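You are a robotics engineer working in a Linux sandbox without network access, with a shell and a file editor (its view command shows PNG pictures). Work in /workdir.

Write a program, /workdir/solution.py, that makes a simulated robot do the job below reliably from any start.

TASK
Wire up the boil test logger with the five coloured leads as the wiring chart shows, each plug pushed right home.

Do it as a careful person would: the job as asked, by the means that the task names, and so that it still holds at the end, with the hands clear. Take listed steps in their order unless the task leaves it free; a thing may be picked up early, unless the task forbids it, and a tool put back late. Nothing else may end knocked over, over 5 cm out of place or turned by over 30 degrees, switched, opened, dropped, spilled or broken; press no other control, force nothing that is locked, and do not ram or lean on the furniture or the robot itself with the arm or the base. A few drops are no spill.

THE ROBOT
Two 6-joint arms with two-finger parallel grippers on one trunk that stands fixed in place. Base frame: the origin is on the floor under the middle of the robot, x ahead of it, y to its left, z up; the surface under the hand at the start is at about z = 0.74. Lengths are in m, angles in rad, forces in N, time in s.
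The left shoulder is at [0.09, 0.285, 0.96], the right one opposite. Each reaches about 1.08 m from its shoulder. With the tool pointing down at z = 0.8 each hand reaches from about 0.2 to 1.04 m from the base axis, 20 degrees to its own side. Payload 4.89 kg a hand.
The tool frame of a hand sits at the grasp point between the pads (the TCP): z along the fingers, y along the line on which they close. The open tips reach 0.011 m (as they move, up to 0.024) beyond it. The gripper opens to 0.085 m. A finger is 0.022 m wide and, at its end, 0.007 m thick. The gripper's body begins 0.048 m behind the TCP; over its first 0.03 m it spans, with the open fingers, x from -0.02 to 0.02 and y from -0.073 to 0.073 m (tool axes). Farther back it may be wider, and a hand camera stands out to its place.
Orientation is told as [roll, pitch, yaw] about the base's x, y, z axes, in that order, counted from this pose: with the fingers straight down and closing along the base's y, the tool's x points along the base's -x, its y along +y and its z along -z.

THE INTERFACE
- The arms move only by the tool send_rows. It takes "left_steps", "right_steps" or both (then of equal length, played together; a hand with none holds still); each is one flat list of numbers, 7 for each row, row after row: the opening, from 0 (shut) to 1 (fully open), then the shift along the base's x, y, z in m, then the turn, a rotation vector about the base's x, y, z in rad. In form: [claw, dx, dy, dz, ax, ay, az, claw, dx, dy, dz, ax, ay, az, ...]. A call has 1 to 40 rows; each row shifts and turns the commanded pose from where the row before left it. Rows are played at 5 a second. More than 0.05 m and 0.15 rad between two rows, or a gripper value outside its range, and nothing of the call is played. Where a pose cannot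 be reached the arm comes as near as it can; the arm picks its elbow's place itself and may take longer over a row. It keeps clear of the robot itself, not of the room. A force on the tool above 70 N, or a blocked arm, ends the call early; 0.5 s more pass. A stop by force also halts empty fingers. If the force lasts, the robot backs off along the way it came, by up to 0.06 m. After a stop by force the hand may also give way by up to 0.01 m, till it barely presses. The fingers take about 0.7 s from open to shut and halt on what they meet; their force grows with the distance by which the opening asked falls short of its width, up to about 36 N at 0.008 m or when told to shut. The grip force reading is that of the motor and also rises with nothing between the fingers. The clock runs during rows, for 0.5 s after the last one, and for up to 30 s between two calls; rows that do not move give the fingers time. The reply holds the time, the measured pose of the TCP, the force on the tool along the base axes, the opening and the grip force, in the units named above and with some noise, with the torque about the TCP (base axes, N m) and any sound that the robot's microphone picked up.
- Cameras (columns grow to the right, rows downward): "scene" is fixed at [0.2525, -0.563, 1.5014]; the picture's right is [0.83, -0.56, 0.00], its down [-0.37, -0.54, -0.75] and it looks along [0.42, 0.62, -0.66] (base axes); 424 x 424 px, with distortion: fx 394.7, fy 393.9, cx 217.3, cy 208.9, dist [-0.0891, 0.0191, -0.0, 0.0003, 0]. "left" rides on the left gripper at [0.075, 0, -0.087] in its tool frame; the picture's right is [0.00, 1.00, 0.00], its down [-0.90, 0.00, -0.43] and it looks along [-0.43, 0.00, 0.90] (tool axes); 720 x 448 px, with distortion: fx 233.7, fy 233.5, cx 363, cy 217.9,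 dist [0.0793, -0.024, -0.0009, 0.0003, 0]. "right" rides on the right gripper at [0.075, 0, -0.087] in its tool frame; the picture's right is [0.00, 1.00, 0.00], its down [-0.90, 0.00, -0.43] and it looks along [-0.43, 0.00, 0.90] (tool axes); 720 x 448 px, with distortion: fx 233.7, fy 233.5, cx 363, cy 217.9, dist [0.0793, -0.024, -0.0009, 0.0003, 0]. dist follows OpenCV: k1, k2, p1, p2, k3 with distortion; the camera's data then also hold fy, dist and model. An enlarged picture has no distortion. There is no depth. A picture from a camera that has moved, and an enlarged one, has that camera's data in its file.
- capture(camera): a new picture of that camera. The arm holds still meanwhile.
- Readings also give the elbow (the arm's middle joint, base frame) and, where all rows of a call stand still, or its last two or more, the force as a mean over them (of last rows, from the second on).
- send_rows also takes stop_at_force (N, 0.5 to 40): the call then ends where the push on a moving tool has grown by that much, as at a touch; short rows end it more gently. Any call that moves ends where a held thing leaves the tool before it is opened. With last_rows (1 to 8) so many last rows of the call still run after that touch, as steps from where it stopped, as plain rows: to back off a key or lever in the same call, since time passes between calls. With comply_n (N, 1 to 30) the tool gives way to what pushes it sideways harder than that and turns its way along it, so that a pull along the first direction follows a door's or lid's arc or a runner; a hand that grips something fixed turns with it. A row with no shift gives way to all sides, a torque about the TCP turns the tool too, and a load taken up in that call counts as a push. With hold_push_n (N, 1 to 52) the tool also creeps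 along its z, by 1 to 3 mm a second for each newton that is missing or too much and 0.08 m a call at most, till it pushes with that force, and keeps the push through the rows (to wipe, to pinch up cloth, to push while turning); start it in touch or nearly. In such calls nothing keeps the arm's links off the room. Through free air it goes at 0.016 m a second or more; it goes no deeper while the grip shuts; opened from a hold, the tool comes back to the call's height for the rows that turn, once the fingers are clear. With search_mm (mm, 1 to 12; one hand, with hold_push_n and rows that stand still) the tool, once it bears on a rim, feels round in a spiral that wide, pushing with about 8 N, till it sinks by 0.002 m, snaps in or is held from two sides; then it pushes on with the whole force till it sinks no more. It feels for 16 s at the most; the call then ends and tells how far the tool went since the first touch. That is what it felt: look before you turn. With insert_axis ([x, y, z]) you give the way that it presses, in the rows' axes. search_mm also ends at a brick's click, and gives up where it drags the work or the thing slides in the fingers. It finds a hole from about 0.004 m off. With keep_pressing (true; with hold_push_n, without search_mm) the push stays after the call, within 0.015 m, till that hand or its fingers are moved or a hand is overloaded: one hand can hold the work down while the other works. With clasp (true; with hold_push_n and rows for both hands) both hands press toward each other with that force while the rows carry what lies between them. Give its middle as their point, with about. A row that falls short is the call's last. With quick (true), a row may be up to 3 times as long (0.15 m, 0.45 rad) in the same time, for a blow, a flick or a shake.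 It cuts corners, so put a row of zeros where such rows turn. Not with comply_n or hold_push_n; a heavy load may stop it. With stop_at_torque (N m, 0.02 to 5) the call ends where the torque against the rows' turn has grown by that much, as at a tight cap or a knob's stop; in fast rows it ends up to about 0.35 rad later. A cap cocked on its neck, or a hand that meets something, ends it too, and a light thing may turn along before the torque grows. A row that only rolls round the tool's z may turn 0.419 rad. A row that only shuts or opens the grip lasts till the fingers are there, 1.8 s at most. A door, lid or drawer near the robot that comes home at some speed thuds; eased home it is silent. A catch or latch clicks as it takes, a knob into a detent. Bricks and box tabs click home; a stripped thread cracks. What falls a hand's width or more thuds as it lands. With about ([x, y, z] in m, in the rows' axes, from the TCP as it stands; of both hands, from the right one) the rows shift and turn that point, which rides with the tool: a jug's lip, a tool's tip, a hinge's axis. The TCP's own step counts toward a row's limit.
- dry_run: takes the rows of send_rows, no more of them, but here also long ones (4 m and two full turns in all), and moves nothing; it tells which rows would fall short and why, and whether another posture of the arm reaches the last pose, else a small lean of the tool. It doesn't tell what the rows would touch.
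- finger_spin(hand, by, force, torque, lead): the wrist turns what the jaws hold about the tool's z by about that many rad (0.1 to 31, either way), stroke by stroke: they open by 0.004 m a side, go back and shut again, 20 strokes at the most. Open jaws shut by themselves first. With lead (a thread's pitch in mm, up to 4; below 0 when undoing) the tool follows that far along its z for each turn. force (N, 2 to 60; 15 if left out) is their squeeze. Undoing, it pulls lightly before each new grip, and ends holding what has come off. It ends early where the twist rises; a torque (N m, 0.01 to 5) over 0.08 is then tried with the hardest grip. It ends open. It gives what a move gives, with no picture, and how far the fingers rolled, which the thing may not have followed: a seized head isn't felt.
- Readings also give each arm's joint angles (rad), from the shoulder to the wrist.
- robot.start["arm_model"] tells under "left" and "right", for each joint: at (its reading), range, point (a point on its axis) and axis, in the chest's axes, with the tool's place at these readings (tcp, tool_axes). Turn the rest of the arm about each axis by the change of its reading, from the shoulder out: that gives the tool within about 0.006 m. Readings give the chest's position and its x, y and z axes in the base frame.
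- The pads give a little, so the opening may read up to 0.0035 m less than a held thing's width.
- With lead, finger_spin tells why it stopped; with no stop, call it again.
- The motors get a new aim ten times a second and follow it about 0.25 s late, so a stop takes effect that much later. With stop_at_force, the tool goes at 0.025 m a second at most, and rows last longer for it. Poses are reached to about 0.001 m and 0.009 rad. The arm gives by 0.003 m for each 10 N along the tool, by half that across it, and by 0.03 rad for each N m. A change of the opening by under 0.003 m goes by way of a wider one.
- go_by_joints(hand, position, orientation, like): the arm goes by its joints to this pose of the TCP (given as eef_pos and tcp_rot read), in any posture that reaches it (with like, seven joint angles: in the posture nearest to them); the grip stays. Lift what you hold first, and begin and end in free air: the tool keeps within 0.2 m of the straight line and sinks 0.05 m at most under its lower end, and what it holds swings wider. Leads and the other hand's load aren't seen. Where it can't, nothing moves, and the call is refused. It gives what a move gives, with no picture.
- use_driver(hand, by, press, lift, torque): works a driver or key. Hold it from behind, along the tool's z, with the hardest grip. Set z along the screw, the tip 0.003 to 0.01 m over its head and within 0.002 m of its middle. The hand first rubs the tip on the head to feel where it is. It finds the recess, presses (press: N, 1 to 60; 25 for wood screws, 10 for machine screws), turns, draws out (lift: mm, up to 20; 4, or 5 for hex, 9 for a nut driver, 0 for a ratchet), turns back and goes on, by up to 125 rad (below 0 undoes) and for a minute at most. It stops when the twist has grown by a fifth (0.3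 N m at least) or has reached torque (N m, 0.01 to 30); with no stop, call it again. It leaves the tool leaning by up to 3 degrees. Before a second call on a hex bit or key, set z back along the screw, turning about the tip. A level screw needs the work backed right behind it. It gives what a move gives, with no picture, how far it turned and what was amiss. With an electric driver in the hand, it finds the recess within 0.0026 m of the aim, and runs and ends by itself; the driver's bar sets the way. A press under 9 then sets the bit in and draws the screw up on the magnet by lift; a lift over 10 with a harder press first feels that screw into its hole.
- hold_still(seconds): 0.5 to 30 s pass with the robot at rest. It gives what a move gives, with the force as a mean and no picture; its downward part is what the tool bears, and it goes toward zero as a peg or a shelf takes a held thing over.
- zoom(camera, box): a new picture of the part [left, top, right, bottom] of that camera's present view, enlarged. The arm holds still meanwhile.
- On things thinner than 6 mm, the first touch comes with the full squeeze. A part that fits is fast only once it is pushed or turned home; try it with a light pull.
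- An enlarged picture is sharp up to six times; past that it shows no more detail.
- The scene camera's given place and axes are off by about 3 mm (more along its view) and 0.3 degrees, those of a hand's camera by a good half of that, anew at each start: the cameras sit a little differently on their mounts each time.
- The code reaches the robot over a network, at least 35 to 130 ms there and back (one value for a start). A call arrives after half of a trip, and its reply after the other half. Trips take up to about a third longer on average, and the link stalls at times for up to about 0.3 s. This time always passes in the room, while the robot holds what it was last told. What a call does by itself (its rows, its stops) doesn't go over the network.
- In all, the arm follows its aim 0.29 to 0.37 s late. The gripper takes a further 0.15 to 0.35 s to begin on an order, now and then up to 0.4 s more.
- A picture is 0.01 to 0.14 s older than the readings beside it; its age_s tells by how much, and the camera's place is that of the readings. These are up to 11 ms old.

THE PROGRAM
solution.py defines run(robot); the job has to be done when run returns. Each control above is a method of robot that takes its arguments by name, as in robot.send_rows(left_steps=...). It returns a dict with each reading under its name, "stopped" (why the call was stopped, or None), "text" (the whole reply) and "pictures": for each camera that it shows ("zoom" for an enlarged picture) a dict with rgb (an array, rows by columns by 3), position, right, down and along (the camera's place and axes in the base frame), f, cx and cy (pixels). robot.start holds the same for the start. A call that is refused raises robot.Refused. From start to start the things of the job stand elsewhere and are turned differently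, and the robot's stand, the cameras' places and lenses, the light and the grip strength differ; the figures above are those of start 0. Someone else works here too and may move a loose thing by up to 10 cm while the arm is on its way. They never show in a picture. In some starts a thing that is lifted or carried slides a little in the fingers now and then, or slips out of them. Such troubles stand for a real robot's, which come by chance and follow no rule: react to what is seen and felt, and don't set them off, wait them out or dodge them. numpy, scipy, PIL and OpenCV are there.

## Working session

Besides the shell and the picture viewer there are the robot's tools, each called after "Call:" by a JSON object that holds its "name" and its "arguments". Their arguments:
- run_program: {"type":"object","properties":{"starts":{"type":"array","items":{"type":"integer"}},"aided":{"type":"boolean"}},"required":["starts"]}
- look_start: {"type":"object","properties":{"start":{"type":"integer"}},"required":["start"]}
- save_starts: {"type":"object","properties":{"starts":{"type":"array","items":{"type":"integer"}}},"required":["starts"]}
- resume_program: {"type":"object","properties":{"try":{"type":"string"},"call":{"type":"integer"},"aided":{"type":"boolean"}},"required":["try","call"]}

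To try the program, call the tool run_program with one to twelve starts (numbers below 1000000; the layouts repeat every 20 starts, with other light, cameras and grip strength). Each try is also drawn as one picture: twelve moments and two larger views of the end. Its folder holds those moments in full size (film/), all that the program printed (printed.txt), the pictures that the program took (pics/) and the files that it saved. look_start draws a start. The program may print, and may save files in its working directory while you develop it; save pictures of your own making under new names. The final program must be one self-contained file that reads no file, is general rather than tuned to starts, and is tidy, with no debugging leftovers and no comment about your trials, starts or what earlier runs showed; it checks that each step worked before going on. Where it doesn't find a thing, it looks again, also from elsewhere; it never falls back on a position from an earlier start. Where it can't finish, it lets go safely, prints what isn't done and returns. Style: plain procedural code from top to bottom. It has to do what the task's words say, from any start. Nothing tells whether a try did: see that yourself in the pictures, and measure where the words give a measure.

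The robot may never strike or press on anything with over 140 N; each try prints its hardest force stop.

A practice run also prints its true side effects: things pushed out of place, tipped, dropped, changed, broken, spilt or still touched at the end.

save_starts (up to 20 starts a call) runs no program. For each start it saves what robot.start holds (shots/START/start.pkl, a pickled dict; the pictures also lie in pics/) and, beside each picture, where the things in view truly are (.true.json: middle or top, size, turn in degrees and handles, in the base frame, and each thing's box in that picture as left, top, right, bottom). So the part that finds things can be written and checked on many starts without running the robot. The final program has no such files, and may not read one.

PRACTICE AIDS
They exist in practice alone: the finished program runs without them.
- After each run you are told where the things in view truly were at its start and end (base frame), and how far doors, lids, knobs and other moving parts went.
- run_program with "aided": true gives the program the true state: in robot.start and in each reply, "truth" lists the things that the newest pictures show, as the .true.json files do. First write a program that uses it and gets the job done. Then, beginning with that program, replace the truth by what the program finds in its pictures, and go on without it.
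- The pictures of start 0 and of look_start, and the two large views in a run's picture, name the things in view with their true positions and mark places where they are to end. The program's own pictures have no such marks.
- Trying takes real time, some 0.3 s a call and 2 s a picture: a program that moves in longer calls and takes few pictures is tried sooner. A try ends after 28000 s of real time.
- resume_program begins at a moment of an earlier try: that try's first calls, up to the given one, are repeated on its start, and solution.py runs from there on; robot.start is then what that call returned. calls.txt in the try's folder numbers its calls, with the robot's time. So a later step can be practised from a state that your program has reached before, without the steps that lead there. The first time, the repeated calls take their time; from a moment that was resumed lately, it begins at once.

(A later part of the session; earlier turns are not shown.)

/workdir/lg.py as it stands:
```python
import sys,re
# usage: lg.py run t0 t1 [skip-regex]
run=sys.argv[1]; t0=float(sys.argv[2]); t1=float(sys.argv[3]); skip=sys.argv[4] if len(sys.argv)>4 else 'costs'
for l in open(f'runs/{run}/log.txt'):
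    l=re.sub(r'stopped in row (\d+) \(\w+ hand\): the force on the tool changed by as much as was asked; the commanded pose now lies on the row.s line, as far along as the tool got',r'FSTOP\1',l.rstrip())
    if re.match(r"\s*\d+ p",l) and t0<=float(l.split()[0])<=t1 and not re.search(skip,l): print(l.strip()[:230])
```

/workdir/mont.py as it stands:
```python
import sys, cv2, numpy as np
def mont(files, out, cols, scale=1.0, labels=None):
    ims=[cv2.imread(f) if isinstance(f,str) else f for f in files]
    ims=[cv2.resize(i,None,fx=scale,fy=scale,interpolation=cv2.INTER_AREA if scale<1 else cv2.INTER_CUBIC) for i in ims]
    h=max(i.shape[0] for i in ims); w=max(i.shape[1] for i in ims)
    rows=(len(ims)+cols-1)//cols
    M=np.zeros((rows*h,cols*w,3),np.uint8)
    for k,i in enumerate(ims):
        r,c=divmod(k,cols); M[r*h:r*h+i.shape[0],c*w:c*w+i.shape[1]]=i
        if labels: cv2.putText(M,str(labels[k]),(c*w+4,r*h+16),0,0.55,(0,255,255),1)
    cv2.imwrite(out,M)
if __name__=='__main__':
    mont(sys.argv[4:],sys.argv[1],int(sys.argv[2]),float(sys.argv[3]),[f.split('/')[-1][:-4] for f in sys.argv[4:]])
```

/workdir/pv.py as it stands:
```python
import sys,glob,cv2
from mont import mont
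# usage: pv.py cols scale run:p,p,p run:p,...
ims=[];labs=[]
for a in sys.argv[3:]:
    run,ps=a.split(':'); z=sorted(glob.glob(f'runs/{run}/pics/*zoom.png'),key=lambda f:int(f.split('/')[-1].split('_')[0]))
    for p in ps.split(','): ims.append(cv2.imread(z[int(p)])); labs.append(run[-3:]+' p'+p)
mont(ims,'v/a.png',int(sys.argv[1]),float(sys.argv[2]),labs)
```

```bash
cd /workdir
S='costs|down|hover|trimmed|holes|in hand|enter|width|gripped|off |cable offset|grasp|survey right'
echo 190; python3 lg.py 017_start190 480 1100 "$S" | cut -c1-170 | head -48; echo 185; python3 lg.py 017_start185 100 900 "$S|gap|push" | cut -c1-170 | head -50
```

```text
190
494 p58 TEST DROP [-91.7, 66.7, 52.0]
494 p58 LAY DOWN missed 0.0399
504 p60 survey left [('blu', -126, 179, 38, 0.99), ('yel', -108, 26, -37, 0.92), ('gre', -125, 311, 45, 0.97), ('gre', -69, 67, -22, 0.85)]
509 p61 MOVE AIR [-125.9, 309.6, -33.4] 44 0.95 in
553 p65 push 20 14.1 of 0.014 [-3.3 -2.3  0.2] True
553 p66 gap AIR -0.7 skew 0.2 1.0
564 p68 survey left [('blu', -128, 179, 38, 0.99), ('yel', -108, 25, -37, 0.9), ('gre', -69, 67, -22, 0.87)]
568 p69 MOVE WATER [-127.3, 178.5, -33.4] 37 0.97 in
610 p72 push 20 14.1 of 0.014 [-1.9  0.3 -0.1] True
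610 p73 gap WATER -0.4 skew 0.6 0.97
620 p75 survey left [('yel', -108, 25, -37, 0.95), ('gre', -84, 77, -45, 0.93)]
624 p76 MOVE FLAME [-108.7, 26.8, -33.4] -36 0.76 in
670 p80 push 20 15.0 of 0.014 [-1.5  0.9 -0.3] True
670 p81 gap FLAME -0.0 skew 0.0 1.0
679 p83 survey left [('gre', -84, 79, -45, 0.91)]
682 p84 MOVE T2 [-86.2, 78.6, -33.4] -46 0.7 in
684 p85 drag near 0 0.0 [0.0, -0.0, 0.0] [-50.8, 21.1, 0.0] 0.79
706 p86 pinched 0.0065
721 p88 survey left [('gre', -113, 104, -30, 0.95)]
724 p89 MOVE T2 [-113.2, 104.2, -33.4] -29 0.82 in
764 p92 push 20 14.1 of 0.014 [-1.4  1.3 -0.1] True
764 p93 gap T2 -0.4 skew 0.5 1.0
768 p93 survey left []
771 p94 gap WATER -0.4 skew 0.4 1.0
774 p95 gap FLAME 1.5 skew 5.9 1.0
778 p96 gap AIR -0.3 skew 0.2 0.94
781 p97 gap T1 -0.4 skew 0.3 1.0
785 p98 gap T2 -0.2 skew 0.2 1.0
788 p99 gap T3 0.0 skew 0.0 0.0
792 p100 gap T3 0.0 skew 0.0 0.0
795 p101 gap T3 0.0 skew 0.0 0.0
804 p102 gap SCALE -1.5 skew 0.3 1.0
808 p103 gap DC -1.5 skew 0.1 1.0
811 p104 gap DATA -1.4 skew 0.4 1.0
815 p105 gap OUT -1.5 skew 0.2 1.0
815 p105 AMISS ['FLAME', 'T3']
840 p107 push 20 14.2 of 0.014 [-2.5  0.6 -0.7] True
840 p108 gap FLAME 0.0 skew 0.3 1.0
872 p116 survey left []
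875 p117 gap WATER -0.3 skew 0.4 1.0
878 p118 gap FLAME -0.5 skew 0.4 1.0
882 p119 gap AIR -0.3 skew 0.4 0.84
886 p120 gap T1 -0.3 skew 0.3 1.0
889 p121 gap T2 0.2 skew 0.3 1.0
898 p122 gap SCALE -1.0 skew 0.3 1.0
901 p123 gap DC -1.6 skew 0.1 1.0
905 p124 gap DATA -1.2 skew 0.3 1.0
908 p125 gap OUT -1.4 skew 0.2 1.0
185
133 p12 survey left [('blu', -134, 186, 22, 0.99), ('blu', -123, 127, 22, 0.99), ('yel', -106, 37, -8, 0.93), ('yel', -116, -24, -15, 0.92), ('gre', -103, 256, -8, 0.96),
138 p13 MOVE T1 [-123.1, 127.3, -33.5] 22 0.61 in
187 p19 survey left [('blu', -134, 186, 22, 0.99), ('yel', -106, 37, -8, 0.93), ('yel', -116, -24, -15, 0.92), ('gre', -103, 257, -8, 0.95), ('gre', -91, 316, -8, 0.93)]
192 p20 MOVE T3 [-118.3, -22.3, -33.5] -13 0.63 in
218 p22 TEST DROP [-60.4, -2.0, 48.7]
218 p22 LAY DOWN missed 0.04
228 p24 survey left [('blu', -134, 186, 22, 0.99), ('yel', -106, 37, -8, 0.93), ('yel', -51, 17, 15, 0.88), ('gre', -103, 257, -8, 0.94), ('gre', -91, 315, -8, 0.91)]
245 p27 MOVE SCALE [-106.3, -112.7, -34.9] -7 0.98 in
295 p34 MOVE DATA [-115.0, -172.6, -34.9] -13 0.97 in
344 p41 MOVE DC [-118.7, -252.7, -33.5] 6 0.69 in
373 p43 TEST DROP [-55.3, -111.5, 48.8]
373 p43 LAY DOWN missed 0.04
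385 p46 MOVE DC [-38.7, -113.9, -33.5] 40 0.88 in
388 p47 drag near 0 0.15 [0.0, 0.0, 0.0] [-51.7, -18.9, 0.0] -0.7
408 p48 pinched 0.0067
426 p51 MOVE DC [-84.6, -145.3, -33.5] 15 0.64 in
453 p53 TEST DROP [-46.4, -112.3, 42.7]
453 p53 LAY DOWN missed 0.0399
474 p57 survey left [('blu', -134, 186, 22, 0.99), ('yel', -106, 37, -8, 0.95), ('yel', -50, 17, 15, 0.87), ('gre', -103, 257, -8, 0.94), ('gre', -91, 316, -8, 0.93)]
479 p58 MOVE T3 [-52.0, 17.3, -33.5] 15 0.58 in
504 p60 TEST DROP [-51.5, -0.6, 44.4]
504 p60 LAY DOWN missed 0.0399
515 p62 survey left [('blu', -134, 186, 22, 0.99), ('yel', -115, 41, -8, 0.96), ('yel', -38, 4, 15, 0.86), ('gre', -103, 257, -8, 0.96), ('gre', -91, 316, -8, 0.93)]
520 p63 MOVE T2 [-103.9, 256.8, -33.5] -11 0.64 in
574 p69 survey left [('blu', -134, 186, 22, 0.99), ('yel', -116, 41, -8, 0.95), ('yel', -38, 4, 15, 0.89), ('gre', -89, 311, 37, 0.9)]
579 p70 MOVE AIR [-90.6, 311.5, -33.4] 41 0.79 in
627 p76 survey left [('blu', -134, 186, 22, 0.72), ('yel', -115, 41, -8, 0.93), ('yel', -38, 4, 15, 0.89)]
630 p77 MOVE WATER [-135.1, 185.3, -33.5] 22 0.61 in
669 p80 TEST DROP [-49.1, 322.9, 42.4]
669 p80 LAY DOWN missed 0.0402
678 p82 survey left [('blu', -33, 321, 30, 0.91), ('yel', -118, 172, 30, 0.94), ('yel', -38, 5, 7, 0.86)]
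682 p83 MOVE FLAME [-118.0, 173.4, -33.4] 30 0.77 in
739 p91 survey left [('blu', -31, 321, 30, 0.92), ('yel', -30, 5, -38, 0.86)]
744 p92 MOVE WATER [-31.9, 319.5, -33.4] 29 0.52 in
746 p93 drag near 0 0.0 [0.0, 0.0, 0.0] [-53.1, -14.2, 0.0] -0.52
769 p96 survey left [('blu', -31, 321, 30, 0.9), ('yel', -31, 6, -38, 0.87)]
774 p97 MOVE WATER [-32.1, 319.8, -33.4] 29 0.52 in
776 p98 drag afar 0 0.0 [0.0, 0.0, 0.0] [-53.1, -14.2, 0.0] -0.52
800 p101 survey left [('blu', -31, 321, 30, 0.92), ('yel', -30, 6, -38, 0.89)]
804 p102 MOVE WATER [-32.1, 319.9, -33.5] 29 0.51 in
807 p103 drag afar 0 0.0 [0.0, 0.0, 0.0] [-53.1, -14.3, 0.0] -0.53
830 p106 survey left [('blu', -31, 321, 30, 0.91), ('yel', -33, 4, -45, 0.86)]
834 p107 MOVE WATER [-32.2, 319.5, -33.5] 30 0.5 in
836 p108 drag near 0 0.0 [0.0, 0.0, 0.0] [-53.1, -14.2, 0.0] -0.52
858 p111 survey left [('blu', -31, 321, 30, 0.9), ('yel', -31, 6, -38, 0.85)]
863 p112 MOVE WATER [-32.0, 319.7, -33.5] 30 0.49 in
866 p113 drag afar 0 0.0 [0.0, 0.0, 0.0] [-53.2, -14.1, 0.0] -0.52
889 p116 survey left [('blu', -31, 321, 30, 0.92), ('yel', -31, 6, -38, 0.87)]
894 p117 MOVE WATER [-32.3, 319.9, -33.4] 30 0.53 in
897 p118 drag afar 0 0.0 [0.0, 0.0, 0.0] [-53.1, -14.5, 0.0] -0.53
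```

```bash
cd /workdir && python3 lg.py 017_start185 744 770 | cut -c1-200; python3 lg.py 017_start185 1300 1900 | grep -A7 -m1 "MOVE T3" | cut -c1-200; python3 lg.py 017_start190 0 480 'costs|down|hover|trimmed|holes|in hand|enter|width|gripped|off |cable offset|grasp|survey right|push' | grep -v "DATA\|OUT\|SCALE\|DC" | cut -c1-200;  python3 pv.py 3 0.62 017_start185:93,94,95 017_start190:56,60,76
```

```text
744 p92 MOVE WATER [-31.9, 319.5, -33.4] 29 0.52 in
746 p93 drag near 0 0.0 [0.0, 0.0, 0.0] [-53.1, -14.2, 0.0] -0.52
755 p93 down [0.3, -0.3, 0.1] [-0.3  0.3  0.6]
759 p94 cable offset 82 1.0
769 p96 survey left [('blu', -31, 321, 30, 0.9), ('yel', -31, 6, -38, 0.87)]
1316 p187 MOVE T3 [-33.1, 6.3, -33.4] -41 0.57 in
1318 p188 drag afar 18 0.15 [0.0, -0.0, 0.0] [-50.8, 21.1, 0.0] 0.79
1328 p188 down [0.6, 0.2, -0.0] [ 0.8 -0.7  0.3]
1331 p189 cable offset 74 0.5
1341 p191 survey left [('blu', -31, 321, 30, 0.92), ('yel', -31, 6, -38, 0.87)]
1345 p192 MOVE T3 [-33.3, 6.5, -33.4] -41 0.6 in
1347 p193 drag afar 18 0.15 [0.0, -0.0, 0.0] [-50.8, 21.1, 0.0] 0.79
1356 p193 down [0.2, -0.1, 0.5] [-0.1  0.1  0.6]
0 p-1 panel at [ 0.842  0.031 -0.006], likeness 0.89
44 p-1 fit [0.8394 0.031  0.7807] 0.0003 [ 0.2 -1.3  1.9 -0.1  0.8 -0.8] [ 1.   0.1  1.4 -2.5  0.3  1.4] [3, 4, 3, 4, 4, 3, 4, 3, 2, 3] 0.31
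52 p1 survey left [('blu', -134, 109, 0, 1.01), ('blu', -140, 160, 15, 0.99), ('yel', -111, 24, -22, 0.97), ('yel', -131, -33, -22, 0.95), ('gre', -93, 259, 30, 0.93), ('gre', -125, 310, 30, 0.91)]
131 p12 survey left [('blu', -140, 160, 15, 1.0), ('blu', -134, 109, 0, 1.0), ('yel', -131, -33, -22, 0.96), ('yel', -111, 24, -22, 0.96), ('gre', -126, 312, 38, 0.95), ('gre', -93, 259, 30, 0.9)]
136 p13 MOVE T1 [-135.2, 108.5, -33.4] 0 0.75 in
178 p18 gap T1 -0.3 skew 0.5 0.9
189 p20 survey left [('blu', -128, 177, 30, 0.99), ('yel', -131, -33, -22, 0.97), ('yel', -111, 24, -22, 0.96), ('gre', -124, 310, 30, 0.94), ('gre', -93, 261, 38, 0.92)]
366 p43 survey left [('blu', -128, 177, 30, 1.0), ('yel', -131, -33, -22, 0.97), ('yel', -111, 24, -22, 0.95), ('gre', -125, 310, 30, 0.94), ('gre', -93, 259, 30, 0.92)]
371 p44 MOVE T3 [-133.0, -31.0, -33.4] -20 0.74 in
407 p48 gap T3 -0.1 skew 0.4 0.96
418 p50 survey left [('blu', -128, 176, 30, 0.98), ('yel', -109, 26, -30, 0.95), ('gre', -93, 259, 30, 0.93), ('gre', -125, 310, 30, 0.91)]
423 p51 MOVE T2 [-93.8, 259.8, -33.4] 34 0.93 in
454 p53 TEST DROP [-80.6, 53.9, 50.7]
454 p53 LAY DOWN missed 0.04
464 p55 survey left [('blu', -126, 179, 38, 0.98), ('yel', -108, 27, -30, 0.92), ('gre', -125, 311, 45, 0.95), ('gre', -61, 64, -22, 0.86)]
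469 p56 MOVE T2 [-65.5, 63.2, -33.5] -26 0.55 in
```

View /workdir/v/a.png

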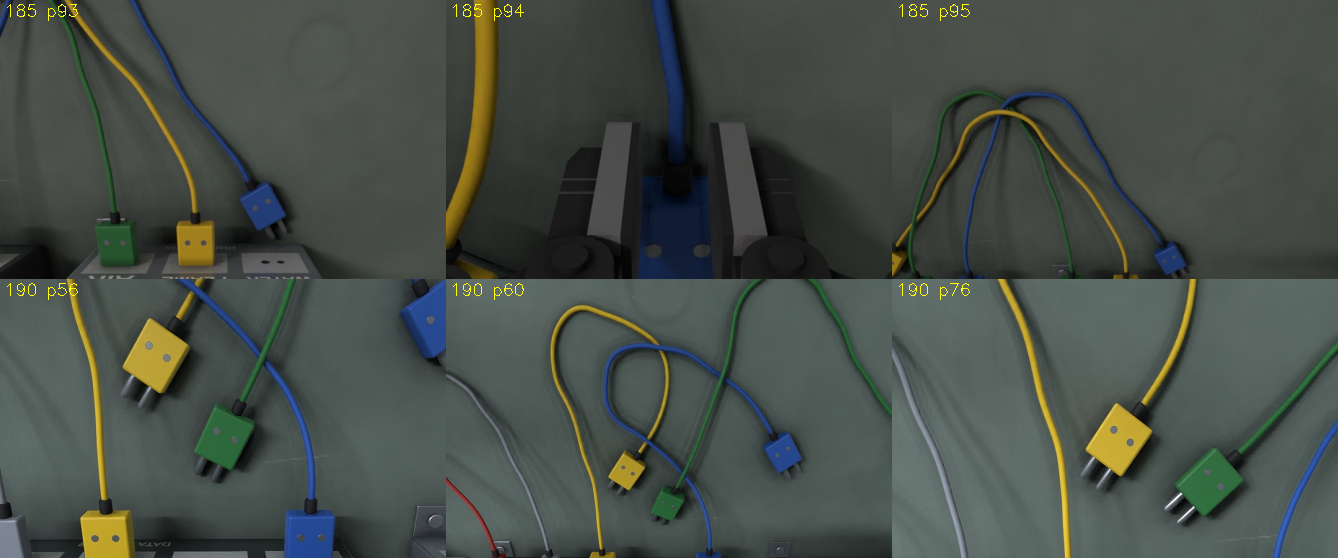

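```bash
cd /workdir && python3 lg.py 017_start190 724 775 | cut -c1-200; python3 pv.py 3 0.62 017_start190:88,91,92,93,94,95; ls runs/017_start190/film | head -20; grep -n "^4[4-9][0-9] " runs/017_start190/calls.txt | awk '$2>750 && $2<775' | cut -c1-200
```

```text
724 p89 MOVE T2 [-113.2, 104.2, -33.4] -29 0.82 in
724 p89 grasp 0.25 0.002  None
729 p90 hover 0 [0.3, -0.1, 0.0] 0.0 1.0
737 p90 down [-0.2, -0.2, -0.3] [ 0.4 -1.3  1.3]
739 p90 width 0.0252 [-0.7  0.   0.7]
739 p91 gripped [-0.1, 0.6, -0.1] 0.95 free [1.9, 0.2, -1.6] -0.025 0.98
754 p92 in hand [-0.2, -0.1, 0.4] slide 0.2 tilt 0.026 1.0
754 p92 holes 2 [-0.0, 0.1, -0.2]
759 p92 trimmed 0.8 [-0.004 -0.001 -0.005]
761 p92 enter True 5.5 [-3.   0.7  0.6]
764 p92 push 20 14.1 of 0.014 [-1.4  1.3 -0.1] True
764 p93 gap T2 -0.4 skew 0.5 1.0
768 p93 survey left []
771 p94 gap WATER -0.4 skew 0.4 1.0
774 p95 gap FLAME 1.5 skew 5.9 1.0
00_0s.png
01_36s.png
02_78s.png
03_117s.png
04_165s.png
05_234s.png
06_371s.png
07_517s.png
08_672s.png
09_792s.png
10_927s.png
11_1053s.png
```

View /workdir/v/a.png

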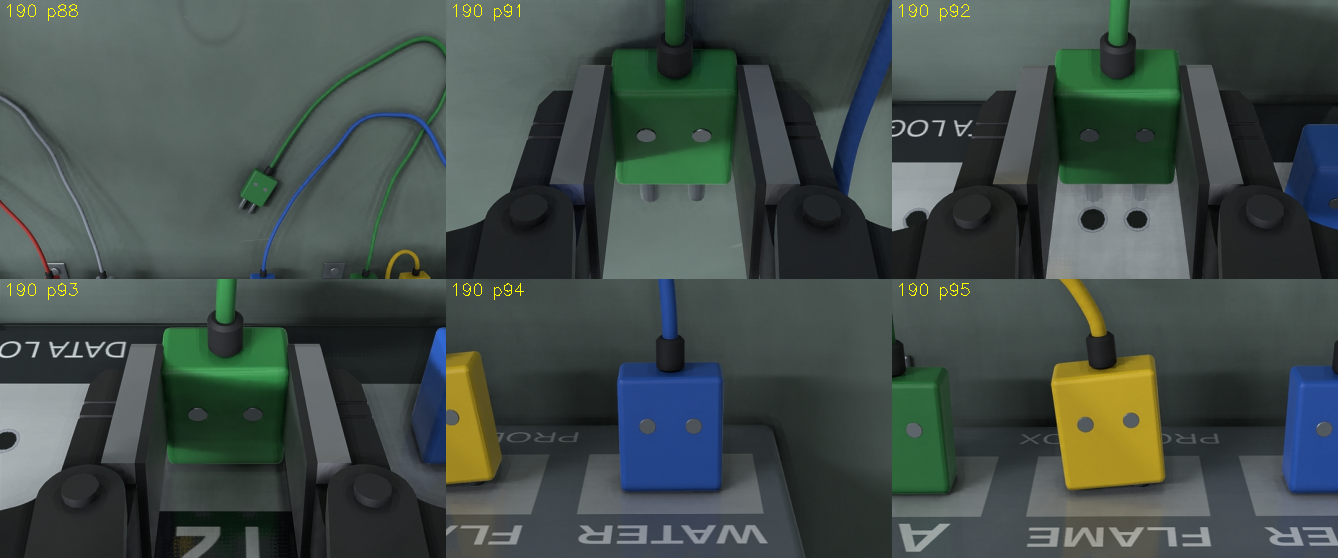

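```bash
cd /workdir && python3 lg.py 017_start190 624 722 | cut -c1-200; python3 pv.py 3 0.5 017_start190:79,81,82,83,85,86
```

```text
624 p76 MOVE FLAME [-108.7, 26.8, -33.4] -36 0.76 in
624 p76 grasp 0.25 0.002  None
629 p77 hover 0 [-0.1, 0.1, 0.0] -0.003 1.0
636 p77 down [0.1, 0.3, 0.3] [-0.5 -0.1  0. ]
638 p77 width 0.0255 [-0.6  0.2  0.2]
638 p78 gripped [-0.3, 0.9, -0.0] 0.95 free [0.2, -0.0, -0.2] -0.004 0.95
658 p79 in hand [1.4, 0.8, -1.4] slide 0.8 tilt 0.008 1.0
660 p80 in hand [-0.1, -0.4, 0.2] slide 0.4 tilt 0.0 1.0
660 p80 holes 2 [-0.0, 0.1, -0.0]
665 p80 trimmed 0.4 [-0.004 -0.     0.001]
666 p80 enter True 5.1 [-3.7  3.1 -1.4]
670 p80 push 20 15.0 of 0.014 [-1.5  0.9 -0.3] True
670 p81 gap FLAME -0.0 skew 0.0 1.0
679 p83 survey left [('gre', -84, 79, -45, 0.91)]
682 p84 MOVE T2 [-86.2, 78.6, -33.4] -46 0.7 in
682 p84 grasp 0.25 0.002  None
684 p85 drag near 0 0.0 [0.0, -0.0, 0.0] [-50.8, 21.1, 0.0] 0.79
695 p85 down [0.3, 0.5, 0.1] [-0.2  0.2  0.4]
699 p86 cable offset 76 -0.5
703 p86 down [0.2, -0.4, -0.0] [-0.1  0.2 -0.1]
706 p86 pinched 0.0065
721 p88 survey left [('gre', -113, 104, -30, 0.95)]
```

View /workdir/v/a.png

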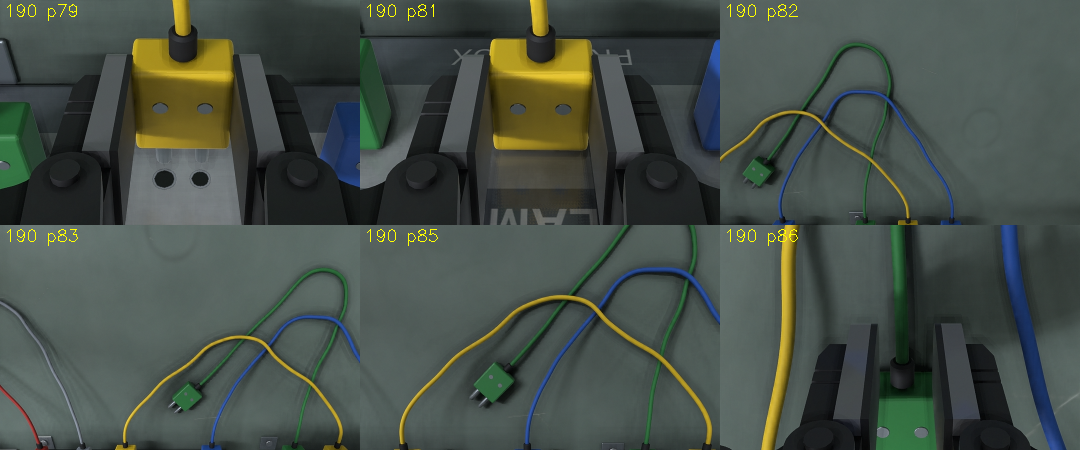

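```bash
cd /workdir && awk '$2>698 && $2<722' runs/017_start190/calls.txt | cut -c1-160; S='costs|down|hover|trimmed|holes|in hand|enter|gripped|off |cable offset|grasp|survey|gap|push|LAY'
echo 196; python3 lg.py 017_start196 0 2400 "$S" | cut -d' ' -f1- | cut -c1-75 | awk '{printf "%s | ", $0} END {print ""}' | sed 's/, -3[345]\.[0-9]\]/]/g; s/MOVE //g; s/0\.0\]/]/g' | fold -w 4000 | head -3
```

```text
385 699.0 s send_rows
386 699.0 s zoom
387 700.0 s send_rows
388 701.1 s send_rows
389 702.2 s send_rows
390 703.3 s send_rows
391 705.6 s send_rows
392 706.5 s send_rows
393 708.4 s send_rows
394 710.3 s send_rows
395 711.2 s send_rows
396 713.3 s send_rows
397 715.4 s send_rows
398 717.5 s send_rows
399 717.6 s zoom
400 720.8 s send_rows
401 720.8 s zoom
196
0 p-1 panel at [ 0.79   0.03  -0.003], likeness 0.85 | 45 p-1 fit [0.7906 0.0307 0.7805] 0.0002 [-0.5  1.5 -2.1 -0.2  1.4 -0.3] [  | 72 p4 OUT [-107.1, -324.8] 14 0.85 in | 87 p5 width 0.0126 [-0.3 -0.2 -0.1] | 127 p11 DATA [-86.7, -153.7] 6 1.0 in | 141 p12 width 0.0172 [-0.3 -1.  -0.3] | 191 p20 T1 [-143.0, 101.5] 17 0.66 in | 207 p21 width 0.025 [0.4 0.8 0.6] | 222 p22 TEST DROP [-51.5, 108.7, 32.5] | 237 p25 T3 [-74.2, -31.6] -12 0.65 in | 251 p26 width 0.0251 [ 0.8  0.3 -0.1] | 302 p34 SCALE [-92.1, -94.1] 12 0.98 in | 317 p35 width 0.0169 [0.  0.7 0.7] | 331 p36 TEST DROP [-45.4, -55.9, 33.1] | 345 p39 DC [-120.3, -266.7] 14 0.99 in | 358 p40 width 0.0135 [ 0.1 -0.5 -0.3] | 396 p46 SCALE [-31.5, -57.0] 28 0.8 in | 399 p47 drag near 0 0.0 [0.0, 0.0, ] [-53.4, -13.3, ] -0.49 | 423 p50 SCALE [-31.6, -57.1] 28 0.8 in | 426 p51 drag afar 0 0.0 [0.0, 0.0, ] [-53.4, -13.2, ] -0.48 | 449 p54 SCALE [-31.5, -56.9] 28 0.75 in | 452 p55 drag afar 0 0.0 [0.0, 0.0, ] [-53.4, -13.2, ] -0.49 | 468 p56 blocked above [-0.2,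 0.2, -6.2] | 481 p59 SCALE [-31.3, -56.9] 28 0.73 in | 483 p60 drag near 0 0.0 [0.0, 0.0, ] [-53.4, -13.2, ] -0.48 | 505 p61 pinched 0.0068 | 523 p64 SCALE [-75.9, -75.5] 17 0.96 in | 539 p65 width 0.0174 [0.1 0.9 0.5] | 549 p66 TEST DROP [-98.2, -73.9, 52.5] | 576 p71 T1 [-47.3, 109.7] 29 0.5 in | 590 p72 width 0.0246 [-0.5  0.1  0.1] | 600 p73 TEST DROP [-83.8, 105.5, 52.6] | 616 p76 T1 [-55.9, 112.2] 37 0.6 in | 618 p77 drag near 0 0.0 [0.0, 0.0, ] [-52.1, -17.6, ] -0.65 | 640 p78 pinched 0.0069 | 662 p81 T1 [-93.1, 97.3] 37 0.78 in | 676 p82 width 0.0252 [ 0.7  0.1 -0.4] | 688 p83 TEST DROP [-51.7, 109.2, 51.6] | 715 p88 SCALE [-75.3, -64.6] 37 0.98 in | 731 p89 width 0.0168 [ 0.2 -0.2  0.1] | 743 p90 TEST DROP [-55.8, -54.2, 54.0] | 755 p93 SCALE [-26.6, -49.0] 32 0.71 in | 758 p94 drag afar 0 0.15 [0.0, 0.0, ] [-52.9, -15.1, ] -0.56 | 780 p95 pinched 0.0064 | 799 p98 SCALE [-71.5, -75.3] 9 0.98 in | 812 p99 width 0.0172 [ 0.  -0.4  0.8] | 823 p100 TEST DROP [-65.7, -55.6, 51.7] | 850 p105 T1 [-41.8, 115.9] 41 0.56 in | 867 p106 width 0.0251 [ 0.  -0.5  1.3] | 878 p107 TEST DROP [-76.0, 109.0, 52.4] | 893 p110 FLAME [-59.7, 27.6] -19 0.57 aside | 896 p111 drag near 0 0.0 [0.0, 0.0, ] [-54.1, 10.0, ] 0.36 | 915 p112 pinched 0.0067 | 937 p115 T2 [-91.4, 250.2] 35 0.78 in | 952 p116 width 0.0253 [ 0.6 -0.1  0.5] | 963 p117 TEST DROP [-109.8, 171.0, 51.6] | 980 p120 AIR [-125.5, 299.8] 34 0.81 in | 994 p121 width 0.025 [-0.1  0.1  0. ] | 1032 p127 T1 [-90.6, 108.1] 31 0.71 in | 1034 p128 drag afar 0 0.0 [0.0, 0.0, ] [-52.9, -14.9, ] -0.55 | 1057 p129 pinched 0.0066 | 1089 p134 SCALE [-44.7, -52.1] 29 0.88 in | 1104 p135 width 0.0166 [ 0.1  0.1 -0.1] | 1115 p136 TEST DROP [-74.0, -56.5, 54.2] | 1141 p141 T1 [-134.9, 86.4] 23 0.68 in | 1144 p142 drag afar 0 0.0 [0.0, 0.0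, ] [-53.8, -11.2, ] -0.41 | 1165 p143 pinched 0.0065 | 1187 p146 WATER [-158.2, 156.7] 63 0.8 in | 1217 p151 WATER [-160.1, 159.1] 38 0.62 in | 1238 p153 width 0.0255 [ 0.4 -0.1  1.9] | 1256 p154 TEST DROP [-68.3, 325.9, 54.2] | 1271 p157 FLAME [-108.2, 51.4] 7 0.92 in | 1284 p158 width 0.0252 [-0.1 -0.6  1.4] | 1328 p164 WATER [-81.2, 325.2] 39 0.64 in | 1331 p165 drag near 0 0.0 [-22.5, -10.4, ] [-63.2, -4.2, ] -0.68 | 1360 p166 pinched 0.0067 | 1380 p169 WATER [-137.1, 304.2] 6 0.73 in | 1403 p171 width 0.0247 [ 0.2  0.5 -0.1] | 1417 p172 TEST DROP [-68.0, 324.1, 53.1] | 1431 p175 WATER [-63.4, 324.6] 21 0.39 in | 1434 p176 drag afar 90 0.0 [0.1, -3.0, ] [-54.5, -11.7, -] -0.0 | 1458 p177 pinched 0.0019 | 1479 p180 WATER [-109.0, 306.0] 13 0.43 in | 1482 p181 drag afar 66 0.0 [-2.9, -0.8, ] [-53.2, -13.8, ] -0.0 | 1503 p182 pinched 0.002 | 1523 p185 T2 [-93.6, 273.4] -92 0.53 in | 1546 p187 width 0.0264 [-0.5 -0.3 -0.2] | 1562 p190 WATER [-162.6, 293.7] 16 0.58 in | 1590 p195 T1 [-133.7, 106.9] -30 0.59 in | 1609 p197 width 0.0252 [-0.5 -0.5 -0.7] | 1620 p198 TEST DROP [-80.3, 108.3, 52.2] | 1635 p201 T2 [-91.0, 272.7] -90 0.62 in | 1638 p202 drag ne
ar 0 0.0 [0.0, -0.0, ] [-39.9, 37.9, ] 1.52 | 1661 p203 pinched 0.0067 | 1682 p206 T2 [-93.9, 336.4] -23 0.74 in | 1698 p207 width 0.0247 [ 1.4  0.7 -0.4] | 1739 p212 carry FSTOP2 0.0254 [-1.6 -0.2 -3.4] | 1786 p221 WATER [-142.4, 190.1] 21 0.54 in | 1810 p223 width 0.0249 [-0.1  0.1  0.1] | 1884 p235 T1 [-68.7, 117.7] 23 0.65 in | 1898 p236 width 0.0248 [0.  0.5 0.6] | 1968 p250 SCALE [-46.8, -55.8] 29 0.84 in | 1971 p251 drag afar 0 0.0 [0.0, 0.0, ] [-53.3, -13.7, ] -0.5 | 2005 p255 SCALE [-47.0, -55.7] 31 0.9 in | 2020 p256 width 0.0166 [0.2 0.2 0.3] | 2093 p269 AMISS ['T2'] | 2168 p286 AMISS ['T2'] | 2244 p303 AMISS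 ['T2'] | 2317 p320 AMISS ['T2'] | 
```

```bash
cd /workdir && python3 lg.py 017_start196 1682 1750 | cut -c1-220; python3 lg.py 017_start196 452 480 | cut -c1-200;  python3 pv.py 4 0.46 017_start196:120,185,206,207,209,212,60,175
```

```text
1682 p206 MOVE T2 [-93.9, 336.4, -33.4] -23 0.74 in
1682 p206 grasp 0.25 0.002  None
1687 p207 hover 0 [0.2, 0.1, 0.1] 0.001 1.0
1695 p207 down [-0.6, -0.2, -0.7] [0.7 0.1 0.3]
1698 p207 width 0.0247 [ 1.4  0.7 -0.4]
1698 p208 gripped [0.0, 0.9, -0.0] 1.0 free [1.1, 0.1, -1.0] -0.011 0.99
1722 p209 in hand [0.0, -0.8, 0.1] slide 0.8 tilt 0.023 1.0
1724 p210 in hand [0.2, 0.0, 0.0] slide 0.2 tilt 0.0 1.0
1724 p210 holes 2 [-0.0, 0.2, 0.3]
1728 p210 trimmed 0.4 [ 0.002 -0.004  0.004]
1730 p210 enter True 3.0 [-8.   1.2  1.4]
1733 p210 push 20 11.0 of 0.014 [ 0.4  0.1 -0.1] True
1733 p211 gap T2 3.7 skew 1.1 0.98
1736 p211 push 28 12.4 of 0.014 [ 0.6  0.8 -0.7] True
1736 p212 gap T2 2.1 skew 1.0 0.98
1738 p212 LAY DOWN missed 0.0254
1739 p212 carry FSTOP2 0.0254 [-1.6 -0.2 -3.4]
452 p55 drag afar 0 0.0 [0.0, 0.0, 0.0] [-53.4, -13.2, 0.0] -0.49
462 p55 down [0.3, -0.7, -0.2] [-0.1 -0.1 -0.4]
466 p56 cable offset 70 0.5
468 p56 blocked above [-0.2, 0.2, -6.2]
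478 p58 survey right [('gre', -30, -55, 30, 0.94)]
```

View /workdir/v/a.png

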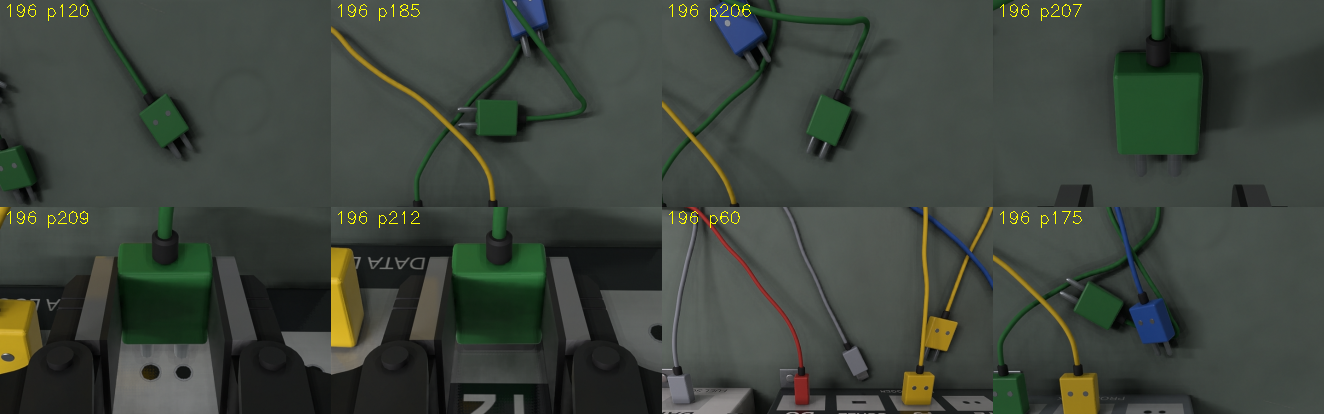

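```bash
cd /workdir
S='costs|down|hover|trimmed|holes|in hand|enter|gripped|off |cable offset|grasp|survey|push|width|LAY'
python3 lg.py 017_start180 0 2800 "$S" | grep -i "SCALE\|AMISS\|T3\|blocked\|stopped" | cut -c1-60 | awk '{printf "%s | ", $0} END {print ""}' | sed 's/, -3[345]\.[0-9]\]/]/g; s/MOVE //g' | cut -c1-2600
```

```text
578 p69 T3 [-41.6, -35.2] -18 0.77 in | 618 p74 T3 [-28.6, -16.4] -17 0.65 in | 881 p107 drag stopped FSTOP6 | 941 p116 SCALE [-119.7, -5.2] -31 0.95 in | 987 p122 SCALE [-33.9, -54.8] -31 0.64 in | 1032 p127 SCALE [-91.6, -41.1] -12 0.93 in | 1076 p132 SCALE [-141.5, -69.1] -27 1.0 in | 1118 p137 SCALE [-185.6, -79.6] -35 0.99 in | 1162 p142 SCALE [-217.4, -45.5] 0 1.0 in | 1222 p151 SCALE [-245.8, -66.7] 6 1.0 in | 1279 p160 SCALE [-249.3, -62.0] 37 1.0 in | 1336 p168 SCALE [-251.0, -95.3] 27 1.0 in | 1393 p176 SCALE [-264.4, -116.8] 33 0.92 in | 1448 p184 SCALE [-269.1, -140.4] 29 1.0 in | 1505 p192 SCALE [-275.7, -97.1] 43 1.0 in | 1559 p199 gap SCALE 5.8 skew -5.7 0.69 | 1561 p200 gap SCALE 4.6 skew -6.0 0.64 | 1809 p231 T3 [-202.1, -5.5] 97 0.65 in | 1866 p238 T3 [-226.8, -19.2] 45 0.8 in | 1924 p246 gap T3 1.3 skew 0.4 0.96 | 1926 p247 gap T3 1.1 skew 0.5 0.93 | 1952 p252 SCALE [-60.8, 37.7] -139 0.64 in | 1954 p253 blocked | 1995 p261 SCALE [-60.6, 37.6] -139 0.64 in | 1998 p262 blocked | 2197 p288 SCALE [-61.7, 63.4] 180 0.66 in | 2200 p289 blocked | 2215 p292 SCALE [-61.9, 63.5] 179 0.65 in | 2218 p293 blocked | 2255 p301 gap T3 2.2 skew 1.0 0.96 | 2277 p306 AMISS ['T3', 'SCALE', 'DC', 'OUT'] | 2302 p309 gap T3 1.8 skew -2.8 0.78 | 2304 p310 gap T3 1.3 skew -3.2 0.82 | 2377 p318 drag stopped FSTOP6 | 2464 p333 gap T3 2.6 skew -1.6 0.96 | 2487 p338 AMISS ['T3', 'SCALE', 'DATA'] | 2512 p341 gap T3 1.4 skew -0.6 0.91 | 2513 p342 gap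 T3 1.1 skew -2.5 0.8 | 2603 p357 gap T3 2.1 skew -2.1 0.92 | 2618 p360 AMISS ['T3', 'SCALE'] | 2643 p363 gap T3 1.9 skew -1.1 0.87 | 2645 p364 gap T3 1.9 skew -1.3 0.92 | 2688 p372 gap T3 2.3 skew -1.9 0.96 | 2704 p375 AMISS ['T3', 'SCALE'] | 
```

```bash
cd /workdir && python3 lg.py 017_start180 960 1080 'down|hover|off|cable offset' | cut -c1-190 | head -16; python3 pv.py 4 0.46 017_start180:115,122,126,150,191,200,231,253
```

```text
961 p118 width 0.0167 [0.4 1.1 0.2]
961 p119 gripped [0.3, -1.0, -0.0] 0.8 free [2.2, 0.1, -2.1] -0.017 0.87
975 p119 TEST DROP [-43.7, -53.3, 54.2]
975 p119 LAY DOWN missed 0.0398
984 p121 survey right [('gre', -33, -55, -30, 0.97), ('gre', -94, -213, -38, 0.95)]
984 p121 costs [('T3', 1.24), ('FLAME', 1.06), ('T2', 2.45), ('DATA', 1.58), ('SCALE', 0.52)]
987 p122 MOVE SCALE [-33.9, -54.8, -35.0] -31 0.64 in
990 p123 drag near 6 0.0 [2.2, -8.2, 0.0] [-62.1, -1.5, 0.0] 0.52
1013 p124 pinched 0.0032
1028 p126 survey right [('gre', -90, -43, -15, 0.97), ('gre', -94, -213, -38, 0.94)]
1028 p126 costs [('T3', 1.28), ('FLAME', 1.17), ('T2', 2.45), ('DATA', 1.53), ('SCALE', 0.55)]
1032 p127 MOVE SCALE [-91.6, -41.1, -34.9] -12 0.93 in
1034 p128 drag afar 84 0.0 [-1.9, -3.8, 0.0] [-49.3, -26.1, -0.0] -0.0
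1057 p129 pinched 0.0005
1072 p131 survey right [('gre', -94, -213, -38, 0.96), ('gre', -140, -70, -30, 0.91)]
1072 p131 costs [('T3', 1.22), ('FLAME', 1.06), ('T2', 2.45), ('DATA', 1.53), ('SCALE', 0.55)]
```

View /workdir/v/a.png

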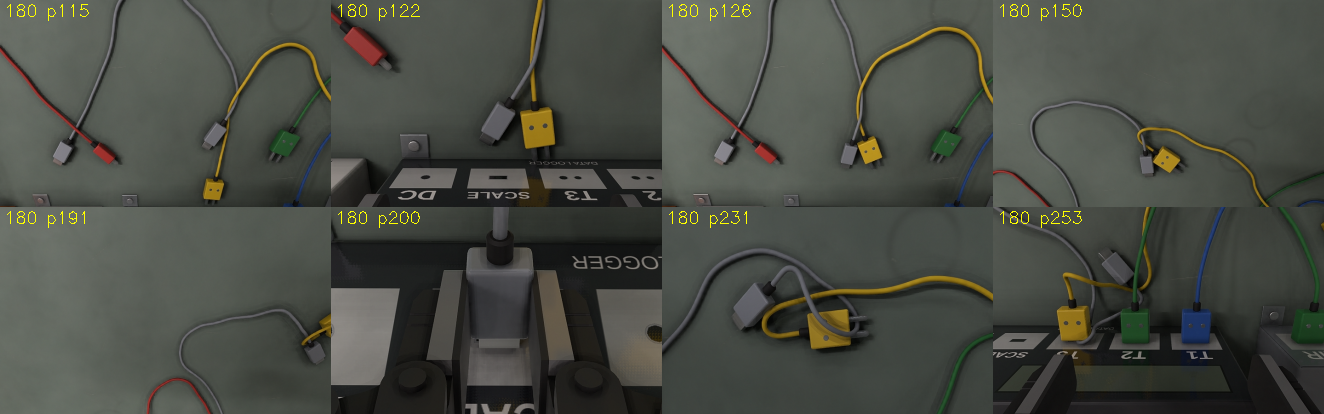

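```bash
cd /workdir && cat > solution.py <<'E'
import numpy as np, cv2
def run(robot):
    r = robot.start
    def show(r, n):
        print(n, np.round(r["left_eef_pos"], 3), r["left_force"], r["left_gripper_width"], r.get("stopped") and "STOP")
    show(r, "start")
    robot.zoom(camera="scene", box=[170, 110, 270, 210])
    robot.zoom(camera="left", box=[200, 130, 520, 330])
    for i in range(6):
        r = robot.send_rows(left_steps=[0.014 / 0.085, 0, 0, 0.005, 0, 0, 0] * 4, stop_at_force=3)
        show(r, i)
        if i in (0, 2) or r["stopped"]:
            robot.capture(camera="left")
            robot.zoom(camera="scene", box=[170, 110, 270, 210])
        if r["stopped"]:
            break
E
```

```text
(no output)
```

Call:
{"name": "resume_program", "arguments": {"try": "017_start190", "call": 396}}

```text
start 190: the program ran to its end; ended at 720 s after 12 calls; force stops 0; side effects: yellow test lead is still touched; picture: runs/018_start190/film.png
truly, at the start (base frame, m): green lead middle [0.631, 0.253, 0.743]; green plug middle [0.716, 0.342, 0.746], turned -56.0 degrees; green plug middle [0.748, 0.291, 0.746], turned -56.0 degrees; blue lead middle [0.586, 0.147, 0.744]; blue plug middle [0.702, 0.189, 0.746], turned -78.0 degrees; blue plug middle [0.707, 0.139, 0.746], turned -89.0 degrees; yellow lead middle [0.607, 0.067, 0.743]; yellow plug middle [0.73, 0.054, 0.746], turned -110.0 degrees; yellow plug middle [0.71, -0.002, 0.746], turned -110.0 degrees; grey lead middle [0.58, -0.058, 0.742]; grey plug middle [0.701, -0.057, 0.745], turned -104.0 degrees; grey plug middle [0.687, -0.115, 0.745], turned -104.0 degrees; red lead middle [0.62, -0.223, 0.743]; red plug middle [0.734, -0.181, 0.746], turned -84.0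 degrees; red plug middle [0.74, -0.241, 0.746], turned -84.0 degrees
truly, at the end (base frame, m): green lead middle [0.678, 0.237, 0.75]; green plug middle [0.828, 0.245, 0.78], turned -90.0 degrees; green plug middle [0.729, 0.133, 0.746], turned -119.0 degrees; blue lead middle [0.722, 0.247, 0.761]; blue plug middle [0.828, 0.355, 0.78], turned -90.0 degrees; blue plug middle [0.828, 0.14, 0.78], turned -90.0 degrees; yellow lead middle [0.732, 0.161, 0.804]; yellow plug middle [0.827, 0.299, 0.78], turned -87.0 degrees; yellow plug middle [0.827, 0.031, 0.78], turned -94.0 degrees; grey lead middle [0.717, -0.108, 0.76]; grey plug middle [0.826, -0.025, 0.78], turned -90.0 degrees; grey plug middle [0.826, -0.195, 0.78], turned -90.0 degrees; red lead middle [0.726, -0.198, 0.76]; red plug middle [0.827, -0.08, 0.78], turned -90.0 degrees; red plug middle [0.827, -0.315, 0.78], turned -90.0 degrees; spool of solder middle [0.94, 0.5, 0.754], turned -138.0 degrees
start [0.684 0.152 0.771] [1.9, 0.2, 0.9] 0.0132 None
0 [0.682 0.151 0.79 ] [0.7, 0.5, 0.6] 0.0132 None
1 [0.683 0.152 0.811] [1.5, -0.1, -0.4] 0.0132 None
2 [0.683 0.152 0.83 ] [4.2, -0.8, -1.1] 0.0132 None
3 [0.684 0.151 0.845] [4.0, -0.5, -2.3] 0.0132 STOP
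```

```bash
cd /workdir && ls runs/018_start190/pics | tail -20 | tr '\n' ' '; python3 - <<'E'
import glob,cv2
from mont import mont
f=sorted(glob.glob('runs/018_start190/pics/*.png'),key=lambda f:int(f.split('/')[-1].split('_')[0]))[-8:]
ims=[cv2.resize(cv2.imread(x),(720,448)) if 'left' in x else cv2.copyMakeBorder(cv2.resize(cv2.imread(x),(448,448)),0,0,136,136,0) if cv2.imread(x).shape[1]<700 else cv2.imread(x) for x in f]
mont(ims,'v/a.png',4,0.46,[x.split('/')[-1] for x in f])
E
```

```text
448_zoom.json 448_zoom.png 449_zoom.json 449_zoom.png 451_left.json 451_left.png 452_zoom.json 452_zoom.png 455_left.json 455_left.png 456_zoom.json 456_zoom.png 458_left.json 458_left.png 459_zoom.json 459_zoom.png 
```

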